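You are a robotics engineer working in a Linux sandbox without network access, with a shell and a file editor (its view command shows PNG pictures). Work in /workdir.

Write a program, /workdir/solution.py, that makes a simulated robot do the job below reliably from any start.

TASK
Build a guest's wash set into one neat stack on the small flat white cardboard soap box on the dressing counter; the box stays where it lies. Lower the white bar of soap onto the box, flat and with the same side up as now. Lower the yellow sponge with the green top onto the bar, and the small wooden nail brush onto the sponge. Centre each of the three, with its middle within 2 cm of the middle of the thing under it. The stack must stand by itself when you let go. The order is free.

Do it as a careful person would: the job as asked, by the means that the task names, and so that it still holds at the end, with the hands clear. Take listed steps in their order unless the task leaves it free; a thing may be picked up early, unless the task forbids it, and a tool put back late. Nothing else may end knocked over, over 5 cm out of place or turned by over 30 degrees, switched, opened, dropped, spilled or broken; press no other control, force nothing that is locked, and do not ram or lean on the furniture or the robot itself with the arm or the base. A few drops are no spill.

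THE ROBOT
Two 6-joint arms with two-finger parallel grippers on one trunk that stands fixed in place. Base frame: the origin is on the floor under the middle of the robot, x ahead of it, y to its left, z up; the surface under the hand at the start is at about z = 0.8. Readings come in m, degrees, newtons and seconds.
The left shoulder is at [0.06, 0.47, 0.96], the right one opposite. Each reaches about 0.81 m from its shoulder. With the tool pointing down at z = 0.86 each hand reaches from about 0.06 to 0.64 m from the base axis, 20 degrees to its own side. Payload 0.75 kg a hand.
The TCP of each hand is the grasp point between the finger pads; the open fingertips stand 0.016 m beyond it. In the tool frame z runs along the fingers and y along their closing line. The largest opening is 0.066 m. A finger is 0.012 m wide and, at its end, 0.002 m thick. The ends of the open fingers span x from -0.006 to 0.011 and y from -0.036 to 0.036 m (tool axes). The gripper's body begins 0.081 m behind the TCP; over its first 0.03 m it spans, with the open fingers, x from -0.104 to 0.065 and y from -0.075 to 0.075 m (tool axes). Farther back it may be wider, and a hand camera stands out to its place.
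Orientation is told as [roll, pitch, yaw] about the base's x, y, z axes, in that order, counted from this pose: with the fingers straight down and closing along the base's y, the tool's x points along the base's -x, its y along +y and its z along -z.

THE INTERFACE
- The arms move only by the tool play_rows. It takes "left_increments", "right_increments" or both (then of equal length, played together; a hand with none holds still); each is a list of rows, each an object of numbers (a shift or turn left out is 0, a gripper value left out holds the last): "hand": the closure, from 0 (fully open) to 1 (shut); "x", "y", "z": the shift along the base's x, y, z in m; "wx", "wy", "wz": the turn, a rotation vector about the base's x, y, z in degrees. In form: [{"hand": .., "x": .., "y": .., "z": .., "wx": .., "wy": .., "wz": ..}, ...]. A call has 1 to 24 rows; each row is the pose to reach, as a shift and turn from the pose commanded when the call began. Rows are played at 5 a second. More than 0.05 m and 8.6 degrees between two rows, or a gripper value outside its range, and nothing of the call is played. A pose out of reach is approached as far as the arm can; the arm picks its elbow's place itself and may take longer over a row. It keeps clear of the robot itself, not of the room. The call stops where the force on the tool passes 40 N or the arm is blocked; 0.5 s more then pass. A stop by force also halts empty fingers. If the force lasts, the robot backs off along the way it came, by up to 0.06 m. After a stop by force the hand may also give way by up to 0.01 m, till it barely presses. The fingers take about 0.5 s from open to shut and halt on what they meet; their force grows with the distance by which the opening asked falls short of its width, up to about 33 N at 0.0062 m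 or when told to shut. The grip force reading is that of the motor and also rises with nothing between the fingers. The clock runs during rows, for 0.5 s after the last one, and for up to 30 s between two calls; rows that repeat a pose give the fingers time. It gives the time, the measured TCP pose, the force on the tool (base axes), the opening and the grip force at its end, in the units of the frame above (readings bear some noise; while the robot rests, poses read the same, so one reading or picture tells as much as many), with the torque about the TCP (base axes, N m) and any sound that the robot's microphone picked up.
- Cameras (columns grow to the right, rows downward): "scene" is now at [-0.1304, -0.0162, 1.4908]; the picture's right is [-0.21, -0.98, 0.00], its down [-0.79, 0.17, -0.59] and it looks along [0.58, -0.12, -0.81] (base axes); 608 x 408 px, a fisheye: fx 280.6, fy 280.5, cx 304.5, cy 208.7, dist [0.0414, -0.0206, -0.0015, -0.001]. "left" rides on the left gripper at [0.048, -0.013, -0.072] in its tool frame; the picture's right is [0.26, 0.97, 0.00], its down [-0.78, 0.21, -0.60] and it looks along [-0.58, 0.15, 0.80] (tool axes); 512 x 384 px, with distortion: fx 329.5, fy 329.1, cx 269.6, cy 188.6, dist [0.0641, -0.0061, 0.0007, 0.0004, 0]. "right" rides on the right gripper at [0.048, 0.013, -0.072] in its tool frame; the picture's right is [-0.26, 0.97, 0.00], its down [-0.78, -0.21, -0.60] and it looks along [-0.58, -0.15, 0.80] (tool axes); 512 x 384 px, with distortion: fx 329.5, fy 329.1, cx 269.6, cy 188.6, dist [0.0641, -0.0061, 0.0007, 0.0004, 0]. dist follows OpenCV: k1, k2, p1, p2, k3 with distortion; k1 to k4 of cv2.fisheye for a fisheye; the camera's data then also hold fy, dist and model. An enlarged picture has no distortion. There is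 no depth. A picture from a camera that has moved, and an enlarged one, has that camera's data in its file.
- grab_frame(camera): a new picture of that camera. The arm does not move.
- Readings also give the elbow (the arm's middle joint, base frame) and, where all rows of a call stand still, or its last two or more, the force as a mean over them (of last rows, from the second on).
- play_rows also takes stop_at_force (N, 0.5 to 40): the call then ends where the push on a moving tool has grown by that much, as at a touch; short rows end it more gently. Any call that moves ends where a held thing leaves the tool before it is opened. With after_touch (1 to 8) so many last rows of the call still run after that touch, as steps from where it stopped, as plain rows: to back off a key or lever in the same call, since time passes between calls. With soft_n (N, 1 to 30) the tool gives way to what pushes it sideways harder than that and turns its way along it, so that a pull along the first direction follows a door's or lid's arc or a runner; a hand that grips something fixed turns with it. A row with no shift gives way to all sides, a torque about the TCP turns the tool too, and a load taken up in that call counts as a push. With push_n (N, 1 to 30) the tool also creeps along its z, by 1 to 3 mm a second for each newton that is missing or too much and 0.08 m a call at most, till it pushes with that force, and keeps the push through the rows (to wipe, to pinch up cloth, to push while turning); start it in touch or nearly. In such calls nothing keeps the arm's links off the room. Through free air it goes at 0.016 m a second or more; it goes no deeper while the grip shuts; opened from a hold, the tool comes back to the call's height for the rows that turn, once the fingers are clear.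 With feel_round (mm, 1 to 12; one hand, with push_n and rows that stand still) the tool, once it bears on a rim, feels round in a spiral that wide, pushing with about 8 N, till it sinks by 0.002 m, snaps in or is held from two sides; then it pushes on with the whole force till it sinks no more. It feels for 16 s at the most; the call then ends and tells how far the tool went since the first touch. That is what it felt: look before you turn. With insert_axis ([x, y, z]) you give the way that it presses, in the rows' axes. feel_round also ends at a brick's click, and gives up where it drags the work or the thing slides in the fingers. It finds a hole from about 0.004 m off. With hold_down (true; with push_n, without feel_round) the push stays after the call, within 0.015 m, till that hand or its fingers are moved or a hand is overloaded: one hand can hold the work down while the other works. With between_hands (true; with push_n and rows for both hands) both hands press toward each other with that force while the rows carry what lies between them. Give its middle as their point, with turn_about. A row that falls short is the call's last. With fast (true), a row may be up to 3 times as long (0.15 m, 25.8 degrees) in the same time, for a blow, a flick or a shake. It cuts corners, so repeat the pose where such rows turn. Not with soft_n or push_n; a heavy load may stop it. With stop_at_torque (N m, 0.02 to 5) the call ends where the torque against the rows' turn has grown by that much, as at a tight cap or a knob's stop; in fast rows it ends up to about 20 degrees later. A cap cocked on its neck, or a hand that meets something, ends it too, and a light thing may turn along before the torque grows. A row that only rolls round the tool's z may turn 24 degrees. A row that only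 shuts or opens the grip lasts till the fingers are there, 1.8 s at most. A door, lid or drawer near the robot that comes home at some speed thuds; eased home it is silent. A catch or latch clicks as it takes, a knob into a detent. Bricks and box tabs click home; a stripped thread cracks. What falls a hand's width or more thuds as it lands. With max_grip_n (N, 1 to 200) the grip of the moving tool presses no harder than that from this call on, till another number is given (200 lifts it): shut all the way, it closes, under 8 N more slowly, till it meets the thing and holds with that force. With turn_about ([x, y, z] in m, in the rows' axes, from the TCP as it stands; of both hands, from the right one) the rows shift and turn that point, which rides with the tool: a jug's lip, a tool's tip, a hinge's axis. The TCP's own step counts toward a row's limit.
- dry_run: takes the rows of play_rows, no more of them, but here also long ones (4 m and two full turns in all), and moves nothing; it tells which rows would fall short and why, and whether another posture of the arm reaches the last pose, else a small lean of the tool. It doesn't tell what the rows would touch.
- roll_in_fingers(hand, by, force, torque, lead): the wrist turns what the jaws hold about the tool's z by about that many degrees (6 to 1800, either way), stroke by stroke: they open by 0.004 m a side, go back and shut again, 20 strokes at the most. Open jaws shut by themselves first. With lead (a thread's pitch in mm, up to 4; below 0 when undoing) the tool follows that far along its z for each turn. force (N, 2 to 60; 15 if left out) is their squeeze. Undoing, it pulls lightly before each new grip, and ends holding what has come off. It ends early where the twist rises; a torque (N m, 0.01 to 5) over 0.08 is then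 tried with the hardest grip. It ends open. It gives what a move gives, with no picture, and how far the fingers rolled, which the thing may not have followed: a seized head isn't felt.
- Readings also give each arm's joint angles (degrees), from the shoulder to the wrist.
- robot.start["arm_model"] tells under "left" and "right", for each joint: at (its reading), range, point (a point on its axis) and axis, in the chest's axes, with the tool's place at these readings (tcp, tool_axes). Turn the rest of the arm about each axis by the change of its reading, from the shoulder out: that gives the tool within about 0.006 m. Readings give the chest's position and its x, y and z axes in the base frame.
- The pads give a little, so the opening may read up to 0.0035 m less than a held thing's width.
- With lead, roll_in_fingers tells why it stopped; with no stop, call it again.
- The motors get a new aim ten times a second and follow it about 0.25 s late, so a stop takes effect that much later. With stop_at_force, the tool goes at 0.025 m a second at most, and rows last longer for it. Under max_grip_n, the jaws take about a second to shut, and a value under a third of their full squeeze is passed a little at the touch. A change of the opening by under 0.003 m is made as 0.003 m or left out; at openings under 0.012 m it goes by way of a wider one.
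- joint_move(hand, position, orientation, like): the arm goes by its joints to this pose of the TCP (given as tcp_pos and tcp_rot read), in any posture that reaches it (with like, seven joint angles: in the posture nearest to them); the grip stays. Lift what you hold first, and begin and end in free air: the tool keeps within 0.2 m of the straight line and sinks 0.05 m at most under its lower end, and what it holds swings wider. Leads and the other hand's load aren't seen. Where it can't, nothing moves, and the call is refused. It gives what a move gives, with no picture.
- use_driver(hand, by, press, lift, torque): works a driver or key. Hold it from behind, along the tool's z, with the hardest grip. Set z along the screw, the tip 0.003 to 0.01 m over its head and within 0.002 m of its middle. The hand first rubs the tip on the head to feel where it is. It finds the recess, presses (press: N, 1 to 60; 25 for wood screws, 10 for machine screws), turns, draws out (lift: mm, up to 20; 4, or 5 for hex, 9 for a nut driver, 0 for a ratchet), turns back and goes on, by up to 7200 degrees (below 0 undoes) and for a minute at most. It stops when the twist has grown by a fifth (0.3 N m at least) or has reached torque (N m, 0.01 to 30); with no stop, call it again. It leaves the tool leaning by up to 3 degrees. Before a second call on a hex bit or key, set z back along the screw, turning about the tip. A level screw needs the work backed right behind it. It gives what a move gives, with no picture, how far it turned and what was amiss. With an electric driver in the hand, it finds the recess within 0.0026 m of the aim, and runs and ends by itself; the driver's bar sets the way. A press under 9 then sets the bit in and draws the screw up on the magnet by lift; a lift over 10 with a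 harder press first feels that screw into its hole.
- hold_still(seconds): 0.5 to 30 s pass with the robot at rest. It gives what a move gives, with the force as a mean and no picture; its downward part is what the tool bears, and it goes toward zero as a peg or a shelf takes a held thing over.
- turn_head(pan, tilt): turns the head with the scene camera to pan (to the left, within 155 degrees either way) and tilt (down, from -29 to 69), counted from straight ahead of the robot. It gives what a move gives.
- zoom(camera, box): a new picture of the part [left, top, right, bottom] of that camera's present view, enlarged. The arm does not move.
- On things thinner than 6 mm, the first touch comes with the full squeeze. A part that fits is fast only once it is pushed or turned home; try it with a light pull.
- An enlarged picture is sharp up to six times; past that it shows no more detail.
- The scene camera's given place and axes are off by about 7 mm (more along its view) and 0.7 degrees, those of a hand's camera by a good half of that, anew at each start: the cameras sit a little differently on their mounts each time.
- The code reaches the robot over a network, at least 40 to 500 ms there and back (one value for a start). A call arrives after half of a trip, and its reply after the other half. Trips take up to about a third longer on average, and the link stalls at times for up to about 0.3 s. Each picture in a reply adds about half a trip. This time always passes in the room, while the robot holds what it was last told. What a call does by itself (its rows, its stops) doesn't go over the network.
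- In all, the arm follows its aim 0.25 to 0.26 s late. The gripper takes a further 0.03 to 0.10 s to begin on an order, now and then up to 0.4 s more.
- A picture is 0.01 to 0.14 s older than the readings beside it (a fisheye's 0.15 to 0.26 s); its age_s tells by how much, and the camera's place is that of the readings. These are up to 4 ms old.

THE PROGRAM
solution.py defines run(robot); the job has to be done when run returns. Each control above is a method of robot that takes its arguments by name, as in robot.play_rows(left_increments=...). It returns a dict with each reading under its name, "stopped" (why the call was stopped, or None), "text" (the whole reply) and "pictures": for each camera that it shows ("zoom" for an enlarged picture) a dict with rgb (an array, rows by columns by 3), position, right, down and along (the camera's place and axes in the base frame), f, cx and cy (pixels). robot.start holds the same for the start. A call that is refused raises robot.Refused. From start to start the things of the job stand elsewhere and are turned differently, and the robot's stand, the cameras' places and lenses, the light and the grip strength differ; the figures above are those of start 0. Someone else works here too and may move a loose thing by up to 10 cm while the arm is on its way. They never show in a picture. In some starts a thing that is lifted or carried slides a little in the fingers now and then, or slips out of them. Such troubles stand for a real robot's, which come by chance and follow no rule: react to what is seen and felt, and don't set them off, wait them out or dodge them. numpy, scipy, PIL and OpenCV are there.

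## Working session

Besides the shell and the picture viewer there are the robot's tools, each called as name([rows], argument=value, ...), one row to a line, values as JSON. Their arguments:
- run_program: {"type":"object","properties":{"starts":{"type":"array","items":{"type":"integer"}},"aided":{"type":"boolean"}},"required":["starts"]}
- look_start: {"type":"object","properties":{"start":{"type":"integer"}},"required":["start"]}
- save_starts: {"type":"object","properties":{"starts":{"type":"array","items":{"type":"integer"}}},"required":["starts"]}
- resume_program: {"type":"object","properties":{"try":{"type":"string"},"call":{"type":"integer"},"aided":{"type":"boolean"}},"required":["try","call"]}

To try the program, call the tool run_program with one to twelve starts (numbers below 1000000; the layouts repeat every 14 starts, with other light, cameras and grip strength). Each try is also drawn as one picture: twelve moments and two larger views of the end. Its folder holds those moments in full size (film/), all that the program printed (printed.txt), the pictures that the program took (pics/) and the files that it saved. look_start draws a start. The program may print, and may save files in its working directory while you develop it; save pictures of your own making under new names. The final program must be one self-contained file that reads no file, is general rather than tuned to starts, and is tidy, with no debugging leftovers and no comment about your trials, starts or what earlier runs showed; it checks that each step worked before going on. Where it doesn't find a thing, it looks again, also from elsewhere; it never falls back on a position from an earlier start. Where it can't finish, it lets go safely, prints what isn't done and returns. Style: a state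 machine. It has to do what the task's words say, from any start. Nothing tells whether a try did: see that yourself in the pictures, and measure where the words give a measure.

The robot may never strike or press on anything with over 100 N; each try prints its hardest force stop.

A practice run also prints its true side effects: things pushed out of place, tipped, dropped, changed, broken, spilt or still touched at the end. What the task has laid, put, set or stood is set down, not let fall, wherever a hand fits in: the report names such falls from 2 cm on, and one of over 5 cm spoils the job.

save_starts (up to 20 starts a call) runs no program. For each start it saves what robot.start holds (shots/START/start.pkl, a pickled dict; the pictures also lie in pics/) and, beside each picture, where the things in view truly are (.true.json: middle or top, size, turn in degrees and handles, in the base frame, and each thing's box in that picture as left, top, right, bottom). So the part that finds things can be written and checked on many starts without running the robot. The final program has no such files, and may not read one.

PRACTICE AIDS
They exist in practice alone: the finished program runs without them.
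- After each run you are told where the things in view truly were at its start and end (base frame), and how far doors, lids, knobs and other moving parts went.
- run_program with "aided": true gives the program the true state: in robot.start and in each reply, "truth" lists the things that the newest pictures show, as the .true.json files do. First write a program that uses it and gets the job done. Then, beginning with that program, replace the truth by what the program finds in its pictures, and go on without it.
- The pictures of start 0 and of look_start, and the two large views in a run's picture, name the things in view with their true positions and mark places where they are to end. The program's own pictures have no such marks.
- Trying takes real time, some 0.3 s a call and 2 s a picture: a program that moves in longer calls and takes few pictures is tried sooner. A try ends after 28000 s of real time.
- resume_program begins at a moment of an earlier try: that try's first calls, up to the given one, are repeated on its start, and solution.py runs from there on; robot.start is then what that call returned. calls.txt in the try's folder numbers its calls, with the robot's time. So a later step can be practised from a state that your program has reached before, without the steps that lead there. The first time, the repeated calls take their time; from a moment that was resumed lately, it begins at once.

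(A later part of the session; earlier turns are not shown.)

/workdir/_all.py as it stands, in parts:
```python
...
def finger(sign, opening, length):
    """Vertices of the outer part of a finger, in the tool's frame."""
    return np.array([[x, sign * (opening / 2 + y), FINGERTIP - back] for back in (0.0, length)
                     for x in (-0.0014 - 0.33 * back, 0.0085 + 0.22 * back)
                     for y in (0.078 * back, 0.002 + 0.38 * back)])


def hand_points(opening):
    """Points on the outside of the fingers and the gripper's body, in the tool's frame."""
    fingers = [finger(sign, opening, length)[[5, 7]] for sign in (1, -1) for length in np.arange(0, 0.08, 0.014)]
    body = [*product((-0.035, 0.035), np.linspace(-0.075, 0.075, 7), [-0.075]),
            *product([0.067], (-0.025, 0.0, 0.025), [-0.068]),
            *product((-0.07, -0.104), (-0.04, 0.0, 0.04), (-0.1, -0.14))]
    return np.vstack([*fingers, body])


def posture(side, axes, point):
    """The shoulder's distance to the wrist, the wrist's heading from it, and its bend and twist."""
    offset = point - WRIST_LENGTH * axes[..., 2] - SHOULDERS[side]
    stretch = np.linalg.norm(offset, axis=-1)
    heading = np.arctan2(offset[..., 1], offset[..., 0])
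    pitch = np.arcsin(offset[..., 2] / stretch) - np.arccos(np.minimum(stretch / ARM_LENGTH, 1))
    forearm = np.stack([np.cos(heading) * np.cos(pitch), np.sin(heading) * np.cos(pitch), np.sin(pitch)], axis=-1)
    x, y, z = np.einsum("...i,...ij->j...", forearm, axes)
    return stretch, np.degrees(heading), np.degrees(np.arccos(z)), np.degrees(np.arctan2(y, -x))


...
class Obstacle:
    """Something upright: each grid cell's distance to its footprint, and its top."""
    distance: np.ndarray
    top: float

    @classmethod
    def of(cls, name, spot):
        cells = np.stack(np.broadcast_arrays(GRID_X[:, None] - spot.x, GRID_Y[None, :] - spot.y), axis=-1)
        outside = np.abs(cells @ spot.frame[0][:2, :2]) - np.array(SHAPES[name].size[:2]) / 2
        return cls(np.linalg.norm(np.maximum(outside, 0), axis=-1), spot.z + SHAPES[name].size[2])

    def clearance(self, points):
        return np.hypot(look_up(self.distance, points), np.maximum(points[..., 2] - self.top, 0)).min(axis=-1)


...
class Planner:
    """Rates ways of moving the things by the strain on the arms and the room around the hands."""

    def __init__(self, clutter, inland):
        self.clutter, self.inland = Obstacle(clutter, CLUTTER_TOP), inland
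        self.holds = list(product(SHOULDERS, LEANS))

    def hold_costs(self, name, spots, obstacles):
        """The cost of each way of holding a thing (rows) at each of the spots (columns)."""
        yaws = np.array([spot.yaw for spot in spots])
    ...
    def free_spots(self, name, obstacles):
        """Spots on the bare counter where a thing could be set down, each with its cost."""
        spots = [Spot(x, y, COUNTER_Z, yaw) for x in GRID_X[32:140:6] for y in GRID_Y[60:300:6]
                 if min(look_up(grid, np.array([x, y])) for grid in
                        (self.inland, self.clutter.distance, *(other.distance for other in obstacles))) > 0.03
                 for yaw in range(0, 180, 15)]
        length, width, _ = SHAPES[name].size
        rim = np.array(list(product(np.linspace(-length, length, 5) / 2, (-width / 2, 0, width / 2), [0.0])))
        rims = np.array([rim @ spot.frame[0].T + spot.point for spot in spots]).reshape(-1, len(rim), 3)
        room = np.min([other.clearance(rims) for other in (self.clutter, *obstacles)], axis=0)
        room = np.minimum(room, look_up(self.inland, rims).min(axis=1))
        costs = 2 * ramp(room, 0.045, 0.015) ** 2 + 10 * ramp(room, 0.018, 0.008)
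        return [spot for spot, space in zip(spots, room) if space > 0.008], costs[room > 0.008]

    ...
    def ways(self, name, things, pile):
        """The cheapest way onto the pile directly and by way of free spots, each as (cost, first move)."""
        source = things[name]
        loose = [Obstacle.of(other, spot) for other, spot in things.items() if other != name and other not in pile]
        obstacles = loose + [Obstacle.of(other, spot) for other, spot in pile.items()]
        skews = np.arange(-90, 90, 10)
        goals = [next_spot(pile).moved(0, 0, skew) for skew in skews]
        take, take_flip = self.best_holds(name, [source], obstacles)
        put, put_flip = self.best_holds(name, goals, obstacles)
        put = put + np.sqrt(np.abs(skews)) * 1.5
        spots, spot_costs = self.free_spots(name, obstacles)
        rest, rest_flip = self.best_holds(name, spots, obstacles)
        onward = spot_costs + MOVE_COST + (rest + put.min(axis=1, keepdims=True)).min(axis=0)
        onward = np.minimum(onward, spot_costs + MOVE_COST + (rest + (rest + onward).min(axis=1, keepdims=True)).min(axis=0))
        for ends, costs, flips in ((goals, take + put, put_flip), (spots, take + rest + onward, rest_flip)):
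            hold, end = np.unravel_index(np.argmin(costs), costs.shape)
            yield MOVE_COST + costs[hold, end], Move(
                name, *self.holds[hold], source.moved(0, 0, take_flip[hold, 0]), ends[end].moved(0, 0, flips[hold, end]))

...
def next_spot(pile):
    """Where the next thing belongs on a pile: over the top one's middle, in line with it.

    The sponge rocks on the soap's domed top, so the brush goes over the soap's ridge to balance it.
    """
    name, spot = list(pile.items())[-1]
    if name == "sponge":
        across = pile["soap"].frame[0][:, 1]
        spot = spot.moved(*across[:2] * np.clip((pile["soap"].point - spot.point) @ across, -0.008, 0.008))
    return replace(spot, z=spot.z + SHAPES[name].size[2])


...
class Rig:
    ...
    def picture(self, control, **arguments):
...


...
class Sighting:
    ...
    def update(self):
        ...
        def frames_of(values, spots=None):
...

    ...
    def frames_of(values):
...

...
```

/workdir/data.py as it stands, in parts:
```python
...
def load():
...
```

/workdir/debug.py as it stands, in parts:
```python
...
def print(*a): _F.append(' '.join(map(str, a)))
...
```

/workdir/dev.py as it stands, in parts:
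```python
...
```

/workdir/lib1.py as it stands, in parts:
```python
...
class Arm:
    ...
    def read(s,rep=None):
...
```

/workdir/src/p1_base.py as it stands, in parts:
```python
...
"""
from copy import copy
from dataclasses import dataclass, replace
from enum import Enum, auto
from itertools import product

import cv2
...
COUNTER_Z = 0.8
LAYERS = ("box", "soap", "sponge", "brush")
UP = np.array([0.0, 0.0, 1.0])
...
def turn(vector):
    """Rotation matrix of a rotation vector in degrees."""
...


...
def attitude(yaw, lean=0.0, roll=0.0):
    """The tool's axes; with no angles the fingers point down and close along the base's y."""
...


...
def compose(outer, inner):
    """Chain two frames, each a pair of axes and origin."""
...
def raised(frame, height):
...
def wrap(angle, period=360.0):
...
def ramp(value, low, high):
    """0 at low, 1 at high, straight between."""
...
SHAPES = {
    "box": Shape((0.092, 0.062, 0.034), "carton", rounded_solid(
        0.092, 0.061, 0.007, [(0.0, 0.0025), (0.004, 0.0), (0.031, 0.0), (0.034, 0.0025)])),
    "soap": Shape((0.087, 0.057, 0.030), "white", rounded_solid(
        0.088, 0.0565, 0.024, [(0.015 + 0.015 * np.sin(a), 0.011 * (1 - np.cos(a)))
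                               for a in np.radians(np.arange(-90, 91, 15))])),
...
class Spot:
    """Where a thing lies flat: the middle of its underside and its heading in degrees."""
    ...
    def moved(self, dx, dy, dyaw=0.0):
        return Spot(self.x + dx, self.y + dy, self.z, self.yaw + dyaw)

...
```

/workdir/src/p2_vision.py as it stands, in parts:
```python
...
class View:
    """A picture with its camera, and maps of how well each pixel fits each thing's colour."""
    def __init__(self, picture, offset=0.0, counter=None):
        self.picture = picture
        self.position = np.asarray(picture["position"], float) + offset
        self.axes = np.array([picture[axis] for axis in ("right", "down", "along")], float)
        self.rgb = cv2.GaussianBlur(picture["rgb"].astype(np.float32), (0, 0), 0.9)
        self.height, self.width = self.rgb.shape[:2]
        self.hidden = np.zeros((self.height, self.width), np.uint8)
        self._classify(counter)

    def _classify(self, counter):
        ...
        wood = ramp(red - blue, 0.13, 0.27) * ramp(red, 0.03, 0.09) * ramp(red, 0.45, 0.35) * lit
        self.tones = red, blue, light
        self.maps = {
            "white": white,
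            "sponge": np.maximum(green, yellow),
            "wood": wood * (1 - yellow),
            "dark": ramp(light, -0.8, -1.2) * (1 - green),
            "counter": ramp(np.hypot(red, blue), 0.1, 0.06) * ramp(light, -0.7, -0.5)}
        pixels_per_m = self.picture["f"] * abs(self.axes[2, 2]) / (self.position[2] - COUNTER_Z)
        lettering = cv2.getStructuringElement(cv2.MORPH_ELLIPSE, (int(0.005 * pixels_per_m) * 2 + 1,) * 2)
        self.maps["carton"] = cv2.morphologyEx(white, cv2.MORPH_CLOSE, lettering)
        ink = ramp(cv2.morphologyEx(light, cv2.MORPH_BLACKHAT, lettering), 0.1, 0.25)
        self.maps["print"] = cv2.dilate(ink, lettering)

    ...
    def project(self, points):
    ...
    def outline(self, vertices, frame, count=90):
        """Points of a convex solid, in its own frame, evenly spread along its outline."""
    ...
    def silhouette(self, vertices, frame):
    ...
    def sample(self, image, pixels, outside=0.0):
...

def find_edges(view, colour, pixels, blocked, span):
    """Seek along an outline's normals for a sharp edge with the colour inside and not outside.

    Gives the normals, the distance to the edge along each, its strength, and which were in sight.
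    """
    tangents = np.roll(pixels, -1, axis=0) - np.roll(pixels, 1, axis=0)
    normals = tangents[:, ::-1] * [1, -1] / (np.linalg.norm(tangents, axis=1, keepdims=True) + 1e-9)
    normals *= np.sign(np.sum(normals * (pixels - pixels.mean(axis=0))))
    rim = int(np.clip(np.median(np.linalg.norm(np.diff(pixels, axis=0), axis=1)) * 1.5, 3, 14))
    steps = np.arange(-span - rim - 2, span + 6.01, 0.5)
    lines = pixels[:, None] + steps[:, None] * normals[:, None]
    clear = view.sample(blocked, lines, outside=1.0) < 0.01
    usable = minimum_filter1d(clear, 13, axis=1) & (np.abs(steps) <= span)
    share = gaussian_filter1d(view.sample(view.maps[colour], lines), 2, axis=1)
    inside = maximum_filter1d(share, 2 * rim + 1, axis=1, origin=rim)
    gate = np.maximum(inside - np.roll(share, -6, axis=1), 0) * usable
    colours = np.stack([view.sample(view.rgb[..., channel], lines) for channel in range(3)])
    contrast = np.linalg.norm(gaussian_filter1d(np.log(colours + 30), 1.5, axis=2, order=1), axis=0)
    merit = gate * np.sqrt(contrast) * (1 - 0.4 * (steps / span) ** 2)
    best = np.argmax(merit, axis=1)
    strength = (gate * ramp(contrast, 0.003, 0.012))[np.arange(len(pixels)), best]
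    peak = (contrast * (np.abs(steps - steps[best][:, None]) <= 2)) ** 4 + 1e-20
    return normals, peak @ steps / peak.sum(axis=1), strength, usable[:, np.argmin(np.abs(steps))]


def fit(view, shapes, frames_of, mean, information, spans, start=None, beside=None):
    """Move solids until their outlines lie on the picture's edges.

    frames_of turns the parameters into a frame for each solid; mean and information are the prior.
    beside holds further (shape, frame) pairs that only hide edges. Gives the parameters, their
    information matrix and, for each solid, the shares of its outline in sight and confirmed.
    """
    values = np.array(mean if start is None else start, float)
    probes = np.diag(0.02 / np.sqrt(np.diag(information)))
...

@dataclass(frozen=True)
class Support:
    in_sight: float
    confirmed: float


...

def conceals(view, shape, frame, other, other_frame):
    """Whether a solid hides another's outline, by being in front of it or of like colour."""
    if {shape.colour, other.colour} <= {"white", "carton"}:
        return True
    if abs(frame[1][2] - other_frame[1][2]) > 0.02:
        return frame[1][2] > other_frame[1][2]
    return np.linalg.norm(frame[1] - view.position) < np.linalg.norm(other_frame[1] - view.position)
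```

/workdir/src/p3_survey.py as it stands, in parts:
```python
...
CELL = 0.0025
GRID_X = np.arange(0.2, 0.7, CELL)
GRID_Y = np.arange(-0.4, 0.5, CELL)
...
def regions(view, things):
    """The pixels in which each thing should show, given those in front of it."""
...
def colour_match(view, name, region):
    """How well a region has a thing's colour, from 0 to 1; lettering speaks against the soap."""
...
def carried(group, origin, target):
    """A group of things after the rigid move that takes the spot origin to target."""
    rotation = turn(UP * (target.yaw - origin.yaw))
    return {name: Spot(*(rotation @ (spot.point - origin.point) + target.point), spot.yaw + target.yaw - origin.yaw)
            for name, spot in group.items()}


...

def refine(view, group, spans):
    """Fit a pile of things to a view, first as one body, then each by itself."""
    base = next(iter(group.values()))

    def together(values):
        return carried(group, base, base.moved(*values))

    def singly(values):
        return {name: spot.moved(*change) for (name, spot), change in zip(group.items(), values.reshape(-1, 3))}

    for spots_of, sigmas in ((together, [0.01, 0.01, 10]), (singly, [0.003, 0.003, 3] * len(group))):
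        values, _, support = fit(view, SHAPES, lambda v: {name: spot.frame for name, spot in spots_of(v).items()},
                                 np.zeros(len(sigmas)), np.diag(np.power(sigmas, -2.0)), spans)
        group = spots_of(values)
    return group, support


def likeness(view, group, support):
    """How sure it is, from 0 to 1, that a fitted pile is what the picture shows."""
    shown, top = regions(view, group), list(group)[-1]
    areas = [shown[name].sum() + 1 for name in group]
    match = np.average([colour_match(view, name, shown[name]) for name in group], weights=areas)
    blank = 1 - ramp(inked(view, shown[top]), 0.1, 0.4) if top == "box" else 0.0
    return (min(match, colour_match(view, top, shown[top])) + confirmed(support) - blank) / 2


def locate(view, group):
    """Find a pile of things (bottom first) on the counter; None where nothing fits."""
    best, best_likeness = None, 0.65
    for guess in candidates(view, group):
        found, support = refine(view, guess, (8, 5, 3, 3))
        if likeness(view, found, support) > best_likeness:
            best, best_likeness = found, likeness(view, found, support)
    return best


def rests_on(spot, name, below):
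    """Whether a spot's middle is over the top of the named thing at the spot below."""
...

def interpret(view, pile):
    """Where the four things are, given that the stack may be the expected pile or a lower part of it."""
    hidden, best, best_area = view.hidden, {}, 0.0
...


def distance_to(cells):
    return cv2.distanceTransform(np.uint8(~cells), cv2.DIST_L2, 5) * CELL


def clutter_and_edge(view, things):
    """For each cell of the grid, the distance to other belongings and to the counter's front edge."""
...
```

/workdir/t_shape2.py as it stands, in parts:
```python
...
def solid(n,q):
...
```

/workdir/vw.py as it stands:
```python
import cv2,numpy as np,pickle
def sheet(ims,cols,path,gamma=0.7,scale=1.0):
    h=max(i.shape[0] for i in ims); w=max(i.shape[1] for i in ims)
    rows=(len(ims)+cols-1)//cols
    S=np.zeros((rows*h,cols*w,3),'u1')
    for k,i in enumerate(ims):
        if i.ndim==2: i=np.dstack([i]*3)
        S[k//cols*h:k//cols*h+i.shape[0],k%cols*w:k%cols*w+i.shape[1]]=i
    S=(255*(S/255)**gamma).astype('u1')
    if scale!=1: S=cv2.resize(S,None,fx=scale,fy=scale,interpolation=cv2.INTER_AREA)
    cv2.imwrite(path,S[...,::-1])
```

```bash
cd /workdir && cp -r src src_v1 && python - <<'E'
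import re
def sub(path, old, new, count=1):
    s=open(path).read(); assert old in s, (path, old[:60]); open(path,'w').write(s.replace(old,new,count))
p='src/p1_base.py'
sub(p,'''        0.088, 0.0565, 0.024, [(0.015''','''        0.087, 0.055, 0.023, [(0.015''')
sub(p,'''from itertools import product
''','''from itertools import product
''')
sub(p,'''        return Spot(self.x + dx, self.y + dy, self.z, self.yaw + dyaw)''','''        return Spot(self.x + dx, self.y + dy, self.z, wrap(self.yaw + dyaw))''')
p='src/p2_vision.py'
sub(p,'''        pixels_per_m = self.picture["f"] * abs(self.axes[2, 2]) / (self.position[2] - COUNTER_Z)
        lettering = cv2.getStructuringElement(cv2.MORPH_ELLIPSE, (int(0.005 * pixels_per_m) * 2 + 1,) * 2)
''','''        lettering = cv2.getStructuringElement(cv2.MORPH_ELLIPSE, (int(0.005 * self.pixels_per_m) * 2 + 1,) * 2)
''')
sub(p,'''        self.hidden = np.zeros((self.height, self.width), np.uint8)
''','''        self.hidden = np.zeros((self.height, self.width), np.uint8)
        self.pixels_per_m = picture["f"] * abs(self.axes[2, 2]) / (self.position[2] - COUNTER_Z)
''')
sub(p,'''def find_edges(view, colour, pixels, blocked, span):
    """Seek along an outline's normals for a sharp edge with the colour inside and not outside.

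    Gives the normals, the distance to the edge along each, its strength, and which were in sight.
''','''def find_edges(view, colour, pixels, blocked, backdrop, span):
    """Seek along an outline's normals for a sharp edge with the colour inside and not outside.

    Against the backdrop, which has that colour too, any sharp edge counts. Gives the normals, the
    distance to the edge along each, its strength, and which were in sight.
''')
sub(p,'''    gate = np.maximum(inside - np.roll(share, -6, axis=1), 0) * usable
''','''    outside = np.roll(share * (1 - view.sample(backdrop, lines)), -6, axis=1)
    gate = np.maximum(inside - outside, 0) * usable
''')
s=open(p).read()
a=s.index('def fit(view'); b=s.index('@dataclass(frozen=True)\nclass Support')
s=s[:a]+'''def fit(view, shapes, frames_of, mean, information, spans, start=None):
    """Move solids until their outlines lie on the picture's edges, seeking within each span in turn.

    frames_of turns the parameters into a frame for each solid; mean and information are the prior.
    Gives the parameters, their information matrix and the support for each solid.
    """
    values = np.array(mean if start is None else start, float)
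    probes = np.diag(0.02 / np.sqrt(np.diag(information)))
    for span in spans:
        frames = frames_of(values)
        probed = [frames_of(values + probe) for probe in probes]
        masks = {name: view.silhouette(shapes[name].vertices, frame) for name, frame in frames.items()}
        rows, misses, weights, support = [], [], [], {}
        for name, frame in frames.items():
            points = view.outline(shapes[name].vertices, frame)
            pixels = view.project(points @ frame[0].T + frame[1])
            normals, miss, strength, in_sight = find_edges(
                view, shapes[name].colour, pixels, *surroundings(view, name, frames, masks, span), span)
            shifts = [view.project(points @ moved[name][0].T + moved[name][1]) - pixels for moved in probed]
            rows.append(np.einsum("knc,nc->nk", shifts, normals) / np.diag(probes))
            misses.append(miss)
            weights.append(ramp(strength, 0.15, 0.5))
            on_edge = in_sight & (strength > 0.2) & (np.abs(miss) < 2.5)
            support[name] = Support(in_sight.mean(), on_edge.sum() / max(in_sight.sum(), 1))
        rows, misses, weights = np.vstack(rows), np.concatenate(misses), np.concatenate(weights)
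        change, scale = np.zeros(len(values)), max(0.8, span / 4)
        for softness in (4, 2, 1, 1):
            trust = weights / (1 + ((misses - rows @ change) / (softness * scale)) ** 2) / (3 * scale) ** 2
            posterior = information + rows.T @ (rows * trust[:, None])
            change = np.linalg.solve(posterior, rows.T @ (trust * misses) + information @ (mean - values))
        values = values + change
    return values, posterior, support


def surroundings(view, name, frames, masks, span):
    """The pixels in which a solid's outline cannot be seen, and those with its own colour behind it.

    The soap's faint rim against the white box counts only in the last, fine steps of a fit.
    """
    blocked, backdrop, point = view.hidden.copy(), np.zeros_like(view.hidden), frames[name][1]
    for other in frames.keys() - {name}:
        other_point = frames[other][1]
        if abs(other_point[2] - point[2]) > 0.02:
            in_front = other_point[2] > point[2]
        else:
            in_front = np.linalg.norm(other_point - view.position) < np.linalg.norm(point - view.position)
        alike = {name, other} == {"soap", "box"}
        if in_front or (alike and span > 0.003 * view.pixels_per_m):
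            blocked |= masks[other]
        elif alike:
            backdrop |= masks[other]
    return blocked, backdrop


'''+s[b:]
s=s[:s.index('\n\ndef conceals')]
s=s.replace('''class Support:
    in_sight''','''class Support:
    """The share of an outline that is in sight, and the share of that which lies on edges."""
    in_sight''')
open(p,'w').write(s)

p='src/p3_survey.py'
s=open(p).read()
a=s.index('def refine('); b=s.index('def likeness(')
s=s[:a]+'''def nudged(things, changes):
    """Things shifted and turned by three numbers each; under the sponge the soap goes with the box."""
    changes = dict(zip(things, np.reshape(changes, (-1, 3))))
    if {"box", "soap", "sponge"} <= things.keys() and things["sponge"].z > things["soap"].z:
        changes["soap"] = changes["box"]
    return {name: spot.moved(*changes[name]) for name, spot in things.items()}


def refine(view, group):
    """Fit a pile of things to a view, first as one body, then each by itself."""
    base = next(iter(group.values()))

    def together(values):
        return carried(group, base, base.moved(*values))

    def singly(values):
        return nudged(group, values)

    for spots_of, sigmas in ((together, [0.01, 0.01, 10]), (singly, [0.004, 0.004, 3] * len(group))):
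        values, _, support = fit(
            view, SHAPES, lambda trial: {name: spot.frame for name, spot in spots_of(trial).items()},
            np.zeros(len(sigmas)), np.diag(np.power(sigmas, -2.0)), (8, 5, 3, 3))
        group = spots_of(values)
    return group, support


'''+s[b:]
s=s.replace('refine(view, guess, (8, 5, 3, 3))','refine(view, guess)')
s=s.replace('''    return {name: Spot(*(rotation @ (spot.point - origin.point) + target.point), spot.yaw + target.yaw - origin.yaw)
            for name, spot in group.items()}''','''    return {name: Spot(*(rotation @ (spot.point - origin.point) + target.point),
                       wrap(spot.yaw + target.yaw - origin.yaw)) for name, spot in group.items()}''')
a=s.index('def interpret('); b=s.index('def distance_to(')
s=s[:a]+'''def with_loose(view, things):
    """Known things, together with those of the rest that show on the counter beside them."""
    view, things = copy(view), dict(things)
    for name in LAYERS:
        if name not in things:
            view.hidden = view.hidden | np.any(list(regions(view, things).values()), axis=0)
            loose = locate(view, {name: Spot(0.42, 0.0, COUNTER_Z, 0.0)})
            if loose and not rests_on(loose[name], "box", things["box"]):
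                things.update(loose)
    return things


def interpret(view, pile):
    """Where the four things are, given that the stack may be the expected pile or a lower part of it."""
    best, best_area = {}, 0.0
    for height in range(len(pile), 0, -1):
        stack = locate(view, {name: pile[name] for name in LAYERS[:height]})
        if stack is None or not all(rests_on(stack[upper], lower, stack[lower])
                                    for lower, upper in zip(LAYERS, LAYERS[1:height])):
            continue
        things = with_loose(view, stack)
        area = sum(region.sum() * (2 * colour_match(view, name, region) - 1)
                   for name, region in regions(view, things).items())
        if (len(things), area) > (len(best), best_area):
            best, best_area = things, area
    return best


'''+s[b:]
open(p,'w').write(s)
E
cat > src/p4_plan.py <<'E'


# ---------------------------------------------------------------------------------- planning

SHOULDERS = {"left": np.array([0.06, 0.47, 0.96]), "right": np.array([0.06, -0.47, 0.96])}
ARM_LENGTH = 0.606
WRIST_LENGTH = 0.2
FINGERTIP = 0.016
FULL_OPENING = 0.066
CLUTTER_TOP = COUNTER_Z + 0.08
HOVER = 0.085
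MOVE_COST = 3.0


@dataclass(frozen=True)
class Grip:
    """A way of taking a thing: where the hand goes in its frame, and what the fingers do there."""
    heading: float
    lean: float
    offset: tuple
    tips: float
    opening: float
    force: float
    widths: tuple
    cost: float

    @property
    def frame(self):
        height = self.tips + FINGERTIP * np.cos(np.radians(self.lean))
        return attitude(self.heading, self.lean), np.array([*self.offset, height])


# The sponge is as wide as the fingers open, so it is taken gently by a corner.
LEAN_COSTS = {0: 0.5, 10: 0.15, 20: 0.0, 28: 0.1, 35: 0.3}
GRIPS = {
    "soap": [Grip(0, lean, (0, 0), 0.009, FULL_OPENING, 200, (0.049, 0.059), cost)
             for lean, cost in LEAN_COSTS.items()],
    "sponge": [Grip(45 * sign, lean, (0.0375, 0.0225 * sign), 0.005, FULL_OPENING, 4, (0.022, 0.052), cost)
               for sign in (1, -1) for lean, cost in ((12, 0.0), (19, 0.7))],
    "brush": [Grip(0, lean, (0, 0), 0.012, 0.054, 200, (0.03, 0.04), cost) for lean, cost in LEAN_COSTS.items()]}


def finger(sign, opening, length):
    """Vertices of the outer part of a finger, in the tool's frame."""
    return np.array([[x, sign * (opening / 2 + y), FINGERTIP - back] for back in (0.0, length)
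                     for x in (-0.0014 - 0.33 * back, 0.0085 + 0.22 * back)
                     for y in (0.078 * back, 0.002 + 0.38 * back)])


def hand_points(opening):
    """Points on the outside of the fingers and the gripper's body, in the tool's frame."""
    fingers = [finger(sign, opening, length)[[5, 7]] for sign in (1, -1) for length in np.arange(0, 0.08, 0.014)]
    body = [*product((-0.035, 0.035), np.linspace(-0.075, 0.075, 7), [-0.075]),
            *product([0.067], (-0.025, 0.0, 0.025), [-0.068]),
            *product((-0.07, -0.104), (-0.04, 0.0, 0.04), (-0.1, -0.14))]
    return np.vstack([*fingers, body])


def posture(side, axes, point):
    """The shoulder's distance to the wrist, the wrist's heading from it, and its bend and twist."""
    offset = point - WRIST_LENGTH * axes[..., 2] - SHOULDERS[side]
    stretch = np.linalg.norm(offset, axis=-1)
    heading = np.arctan2(offset[..., 1], offset[..., 0])
    pitch = np.arcsin(offset[..., 2] / stretch) - np.arccos(np.minimum(stretch / ARM_LENGTH, 1))
    forearm = np.stack([np.cos(heading) * np.cos(pitch), np.sin(heading) * np.cos(pitch), np.sin(pitch)], axis=-1)
    x, y, z = np.einsum("...i,...ij->j...", forearm, axes)
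    return stretch, np.degrees(heading), np.degrees(np.arccos(z)), np.degrees(np.arctan2(y, -x))


def look_up(grid, points):
    rows = np.clip(np.rint((points[..., 0] - GRID_X[0]) / CELL).astype(int), 0, len(GRID_X) - 1)
    columns = np.clip(np.rint((points[..., 1] - GRID_Y[0]) / CELL).astype(int), 0, len(GRID_Y) - 1)
    return grid[rows, columns]


@dataclass(frozen=True)
class Obstacle:
    """Something upright: each grid cell's distance to its footprint, and its top."""
    distance: np.ndarray
    top: float

    def clearance(self, points):
        return np.hypot(look_up(self.distance, points), np.maximum(points[..., 2] - self.top, 0)).min(axis=-1)


def obstacles_of(things, without=None):
    obstacles = []
    for name in things.keys() - {without}:
        spot, size = things[name], np.array(SHAPES[name].size)
        cells = np.stack(np.broadcast_arrays(GRID_X[:, None] - spot.x, GRID_Y[None, :] - spot.y), axis=-1)
        outside = np.abs(cells @ spot.frame[0][:2, :2]) - size[:2] / 2
        obstacles.append(Obstacle(np.linalg.norm(np.maximum(outside, 0), axis=-1), spot.z + size[2]))
    return obstacles


def next_spot(pile):
    """Where the next thing belongs on a pile: over the top one's middle, in line with it.

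    The sponge rocks on the soap's domed top, so the brush goes over the soap's ridge to balance it.
    """
    name, spot = list(pile.items())[-1]
    if name == "sponge":
        across = pile["soap"].frame[0][:, 1]
        spot = spot.moved(*across[:2] * np.clip((pile["soap"].point - spot.point) @ across, -0.008, 0.008))
    return replace(spot, z=spot.z + SHAPES[name].size[2])


def grown(pile, name):
    """The pile as it will be when it is the named thing's turn."""
    pile = dict(pile)
    for layer in LAYERS[len(pile):LAYERS.index(name)]:
        pile[layer] = next_spot(pile)
    return pile


@dataclass(frozen=True)
class Move:
    """One arm takes a thing from one spot to another."""
    name: str
    side: str
    grip: Grip
    source: Spot
    target: Spot


class Planner:
    """Rates ways of moving the things by the strain on the arms and the room around the hands."""

    def __init__(self, clutter, inland):
        self.clutter, self.inland = Obstacle(clutter, CLUTTER_TOP), inland
        self.failures = Counter()

    def shun(self, move):
        self.failures[move.grip, move.side] += 1

    def hold_costs(self, name, spots, obstacles):
        """The cost of each grip with each arm (rows) at each of the spots (columns)."""
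        rotations = Rotation.from_rotvec([UP * spot.yaw for spot in spots], degrees=True).as_matrix()
        points, costs = np.array([spot.point for spot in spots]), []
        for grip in GRIPS[name]:
            axes, tcp = rotations @ grip.frame[0], rotations @ grip.frame[1] + points
            hand = hand_points(grip.opening) @ axes.transpose(0, 2, 1) + tcp[:, None]
            room = np.min([obstacle.clearance(hand) for obstacle in obstacles], axis=0)
            crowding = 2 * ramp(room, 0.03, 0.01) ** 2 + 20 * ramp(room, 0.01, 0.0) ** 2
            crowding += 2 * ramp(self.clutter.clearance(hand), 0.015, 0.0)
            for side in SHOULDERS:
                stretch, _, bend, twist = posture(side, axes, tcp + UP * HOVER)
                strain = (ramp(stretch, 0.555, 0.585) ** 2 + 60 * ramp(stretch, 0.585, 0.615) ** 2
                          + 60 * ramp(np.abs(twist), 150, 185) ** 2 + 60 * ramp(bend, 112, 135) ** 2)
                costs.append(crowding + strain + grip.cost + 0.3 * self.failures[grip, side] ** 2)
        return np.array(costs)

    def best_holds(self, name, spots, obstacles):
        """As hold_costs for the better way round of each spot, and the turn that makes it so."""
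        both = [self.hold_costs(name, [spot.moved(0, 0, flip) for spot in spots], obstacles) for flip in (0, 180)]
        return np.min(both, axis=0), 180 * np.argmin(both, axis=0)

    def free_spots(self, name, obstacles):
        """Spots on the bare counter where a thing could be set down, each with its cost."""
        free = np.min([self.inland, self.clutter.distance, *(other.distance for other in obstacles)], axis=0)
        spots = [Spot(GRID_X[row], GRID_Y[column], COUNTER_Z, yaw)
                 for row, column in product(range(32, 140, 6), range(60, 300, 6)) if free[row, column] > 0.03
                 for yaw in range(0, 180, 15)]
        length, width, _ = SHAPES[name].size
        rim = np.array(list(product(np.linspace(-length, length, 5) / 2, (-width / 2, 0, width / 2), [0.0])))
        room = look_up(free, np.array([rim @ spot.frame[0].T + spot.point for spot in spots])).min(axis=1)
        costs = 2 * ramp(room, 0.045, 0.015) ** 2 + 10 * ramp(room, 0.018, 0.008)
        return [spot for spot, space in zip(spots, room) if space > 0.008], costs[room > 0.008]

    def ways(self, name, things, pile):
        """The cheapest way onto the pile directly and by way of free spots, each as (cost, first move)."""
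        source, pile = things[name], grown(pile, name)
        later = obstacles_of({**things, **pile}, name)
        skews = np.arange(-90, 90, 10)
        goals = [next_spot(pile).moved(0, 0, skew) for skew in skews]
        spots, spot_costs = self.free_spots(name, later + obstacles_of(things, name))
        take, take_flip = self.best_holds(name, [source], obstacles_of(things, name))
        put, put_flip = self.best_holds(name, goals, later)
        rest, rest_flip = self.best_holds(name, spots, later + obstacles_of(things, name))
        put = put + np.sqrt(np.abs(skews)) * 1.5
        onward = spot_costs + MOVE_COST + (rest + put.min(axis=1, keepdims=True)).min(axis=0)
        second_rest = (rest + onward).min(axis=1, keepdims=True)
        onward = np.minimum(onward, spot_costs + MOVE_COST + (rest + second_rest).min(axis=0))
        for ends, costs, flips in ((goals, take + put, put_flip), (spots, take + rest + onward, rest_flip)):
            hold, end = np.unravel_index(np.argmin(costs), costs.shape)
            grip, side = list(product(GRIPS[name], SHOULDERS))[hold]
            yield costs[hold, end], Move(name, side, grip, source.moved(0, 0, take_flip[hold, 0]),
                                         ends[end].moved(0, 0, flips[hold, end]))

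    def aside(self, name, things, pile):
        """The best move of a thing to a free spot."""
        return list(self.ways(name, things, pile))[1][1]

    def take_cost(self, name, things):
        return self.best_holds(name, [things[name]], obstacles_of(things, name))[0].min()

    def burden(self, things, pile):
        """How hard the loose things will be to take, each at its turn."""
        return sum(self.take_cost(name, {**things, **grown(pile, name)}) for name in things if name not in pile)

    def next_move(self, things, pile):
        """The next layer's move, unless a later one lies in its way or too near the growing stack."""
        relief = {name: self.burden(things, pile) - self.take_cost(name, things)
                  - self.burden({other: spot for other, spot in things.items() if other != name}, pile)
                  for name in LAYERS[len(pile) + 1:]}
        if relief and max(relief.values()) > MOVE_COST:
            return self.aside(max(relief, key=relief.get), things, pile)
        return min(self.ways(LAYERS[len(pile)], things, pile), key=lambda way: way[0])[1]
E
sed -i 's/^from copy import copy/from collections import Counter\nfrom copy import copy/' src/p1_base.py
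cat > t_plan.py <<'E'
from dev import *
import time
D=load()
for k in D:
    v=View(D[k][0]['pic']); T=interpret(v,{'box':Spot(.45,.1,.8,0)})
    P=Planner(*clutter_and_edge(v,T)); pile={'box':T['box']}; t=time.process_time(); print(k,end=': ')
    for i in range(9):
        m=P.next_move(T,pile); hold=list(product(GRIPS[m.name],SHOULDERS)).index((m.grip,m.side))
        c=[P.hold_costs(m.name,[s],obstacles_of(T,m.name))[hold,0] for s in (m.source,m.target)]; T[m.name]=m.target
        st=lambda s:posture(m.side,*raised(compose(s.frame,m.grip.frame),HOVER))[0]
        print(f'[{m.name[:3]} {m.side[0]}{m.grip.lean} {c[0]:.1f}/{c[1]:.1f} {st(m.source):.2f}/{st(m.target):.2f}',end=' ')
        if m.target.z>.81: print(f's{wrap(m.target.yaw-next_spot(pile).yaw,180):.0f}]',end=' '); pile[m.name]=m.target
        else: print(f'({m.target.x:.2f},{m.target.y:.2f})]',end=' ')
        if len(pile)==4: break
    print(round(time.process_time()-t,1))
E
python t_plan.py
```

```text
3: [soa r20 0.0/0.5 0.55/0.55 (0.46,-0.07)] [soa l35 2.4/2.6 0.58/0.42 s0] [spo l12 0.1/0.0 0.56/0.43 (0.36,0.32)] [spo l12 0.0/1.5 0.36/0.51 s0] [bru r20 0.0/0.0 0.53/0.47 (0.34,-0.05)] [bru l20 0.0/1.7 0.55/0.49 s0] 2.5
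1: [soa l28 15.8/2.4 0.57/0.52 s0] [spo l12 0.0/1.8 0.44/0.56 s0] [bru r20 0.0/0.0 0.49/0.46 (0.34,-0.07)] [bru l20 0.1/1.7 0.57/0.55 s0] 1.4
2: [soa r0 10.5/0.5 0.54/0.49 (0.34,-0.10)] [soa l28 0.2/2.4 0.57/0.49 s0] [spo l12 0.0/1.6 0.45/0.56 s0] [bru l28 0.1/1.8 0.56/0.52 s0] 1.7
23: [soa r20 0.9/0.0 0.54/0.49 (0.39,-0.05)] [soa l28 0.1/3.6 0.55/0.53 s-0] [spo l12 2.0/4.1 0.46/0.58 s0] [bru l20 3.2/1.9 0.42/0.57 s0] 1.3
25: [bru l10 14.6/0.1 0.59/0.36 (0.34,0.28)] [soa l28 0.2/2.4 0.57/0.48 s0] [spo l12 0.0/1.7 0.47/0.55 s0] [bru l20 0.0/1.7 0.41/0.53 s0] 1.7
26: [soa l20 2.0/2.3 0.53/0.57 s0] [spo l12 0.0/1.5 0.46/0.53 s0] [bru r20 2.0/0.0 0.51/0.49 (0.42,-0.10)] [bru l35 4.1/4.3 0.59/0.59 s0] 1.0
27: [soa r28 0.1/0.1 0.55/0.56 (0.36,0.08)] [soa l20 0.0/2.1 0.46/0.51 s0] [spo l12 0.0/1.7 0.44/0.56 s0] [bru l28 0.2/1.8 0.56/0.52 s0] 1.8
4: [soa l35 3.9/2.9 0.58/0.48 s10] [spo l12 0.0/1.6 0.53/0.57 s0] [bru r20 0.0/0.0 0.49/0.52 (0.42,-0.07)] [bru l35 0.3/2.4 0.55/0.51 s0] 1.5
5: [soa r20 0.6/0.0 0.54/0.47 (0.37,-0.07)] [soa l28 0.1/2.1 0.56/0.52 s0] [spo l12 1.2/0.0 0.51/0.38 (0.39,0.20)] [spo l12 0.0/2.7 0.44/0.59 s0] [bru l20 0.0/1.7 0.53/0.56 s0] 2.3
6: [soa r28 0.2/0.9 0.47/0.57 (0.48,-0.01)] [soa l28 1.5/2.3 0.58/0.52 s-0] [spo l12 0.0/5.6 0.46/0.59 s0] [bru l28 2.2/1.8 0.57/0.54 s0] 1.5
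7: [soa l28 1.1/3.9 0.58/0.44 s0] [spo l12 2.0/1.5 0.49/0.51 s0] [bru l20 2.0/1.7 0.49/0.49 s0] 1.1
```

```bash
cd /workdir && python - <<'E'
from dev import *
D=load(); ims=[]
for k,n in ((1,'soap'),(2,'soap'),(25,'brush'),(4,'soap')):
    v=View(D[k][0]['pic']); T=interpret(v,{'box':Spot(.45,.1,.8,0)})
    print(k,{m:(round(s.x,3),round(s.y,3),round(s.yaw)) for m,s in T.items()})
    for flip in (0,180):
      out=[]
      for g in GRIPS[n]:
        a,p=compose(T[n].moved(0,0,flip).frame,g.frame); H=hand_points(g.opening)@a.T+p
        r={m:round(float(obstacles_of({m:T[m]})[0].clearance(H))*1e3) for m in T if m!=n}; m=min(r,key=r.get)
        out.append(f"{g.lean}:{m[:3]}{r[m]} "+'/'.join(f"{posture(s,a,p+UP*HOVER)[0]:.2f},{posture(s,a,p)[3]:.0f}" for s in SHOULDERS))
      print('  ',flip,' | '.join(out))
    ims.append(v.picture['rgb'])
sheet(ims,2,'v/a.png',0.9,0.9)
E
```

```text
1 {'box': (np.float64(0.48), np.float64(0.149), 80), 'soap': (np.float64(0.392), np.float64(-0.036), 0), 'sponge': (np.float64(0.309), np.float64(0.253), 1), 'brush': (np.float64(0.427), np.float64(-0.102), -1)}
   0 0:bru3 0.62,-57/0.57,52 | 10:bru4 0.64,-56/0.59,48 | 20:bru4 0.66,-55/0.61,47 | 28:bru4 0.67,-55/0.62,50 | 35:bru1 0.68,-56/0.63,51
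   180 0:bru3 0.62,123/0.57,-128 | 10:bru1 0.60,118/0.55,-121 | 20:bru2 0.59,111/0.53,-111 | 28:bru2 0.57,103/0.51,-100 | 35:bru2 0.56,95/0.50,-89
2 {'box': (np.float64(0.483), np.float64(0.143), 104), 'soap': (np.float64(0.4), np.float64(-0.074), 0), 'sponge': (np.float64(0.322), np.float64(0.242), 0), 'brush': (np.float64(0.414), np.float64(-0.007), 0)}
   0 0:bru4 0.66,-58/0.54,50 | 10:bru2 0.68,-56/0.56,45 | 20:bru2 0.69,-56/0.58,43 | 28:bru2 0.71,-56/0.60,43 | 35:bru1 0.72,-56/0.61,46
   180 0:bru4 0.66,122/0.54,-130 | 10:bru2 0.64,120/0.52,-122 | 20:bru2 0.62,117/0.50,-111 | 28:bru2 0.61,110/0.48,-99 | 35:bru1 0.60,103/0.47,-87
25 {'box': (np.float64(0.456), np.float64(0.117), 172), 'soap': (np.float64(0.39), np.float64(-0.027), 0), 'sponge': (np.float64(0.345), np.float64(0.138), 2), 'brush': (np.float64(0.468), np.float64(0.045), 1)}
   0 0:box3 0.61,-47/0.67,51 | 10:box3 0.63,-46/0.70,49 | 20:box1 0.65,-46/0.72,49 | 28:box0 0.67,-46/0.73,50 | 35:box0 0.68,-47/0.74,50
   180 0:box2 0.61,133/0.67,-129 | 10:box2 0.59,128/0.65,-127 | 20:box1 0.56,120/0.63,-124 | 28:box1 0.55,110/0.61,-119 | 35:box1 0.53,100/0.60,-110
4 {'box': (np.float64(0.512), np.float64(0.12), 149), 'soap': (np.float64(0.521), np.float64(0.021), 0), 'sponge': (np.float64(0.47), np.float64(0.245), 0), 'brush': (np.float64(0.42), np.float64(-0.104), 0)}
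   0 0:box4 0.66,-44/0.69,47 | 10:box3 0.68,-43/0.71,46 | 20:box2 0.71,-43/0.74,45 | 28:box2 0.72,-44/0.75,46 | 35:box3 0.74,-45/0.77,47
   180 0:box4 0.66,136/0.69,-133 | 10:box6 0.64,134/0.67,-131 | 20:box8 0.61,128/0.64,-128 | 28:box8 0.59,120/0.63,-125 | 35:box8 0.58,112/0.61,-118
```

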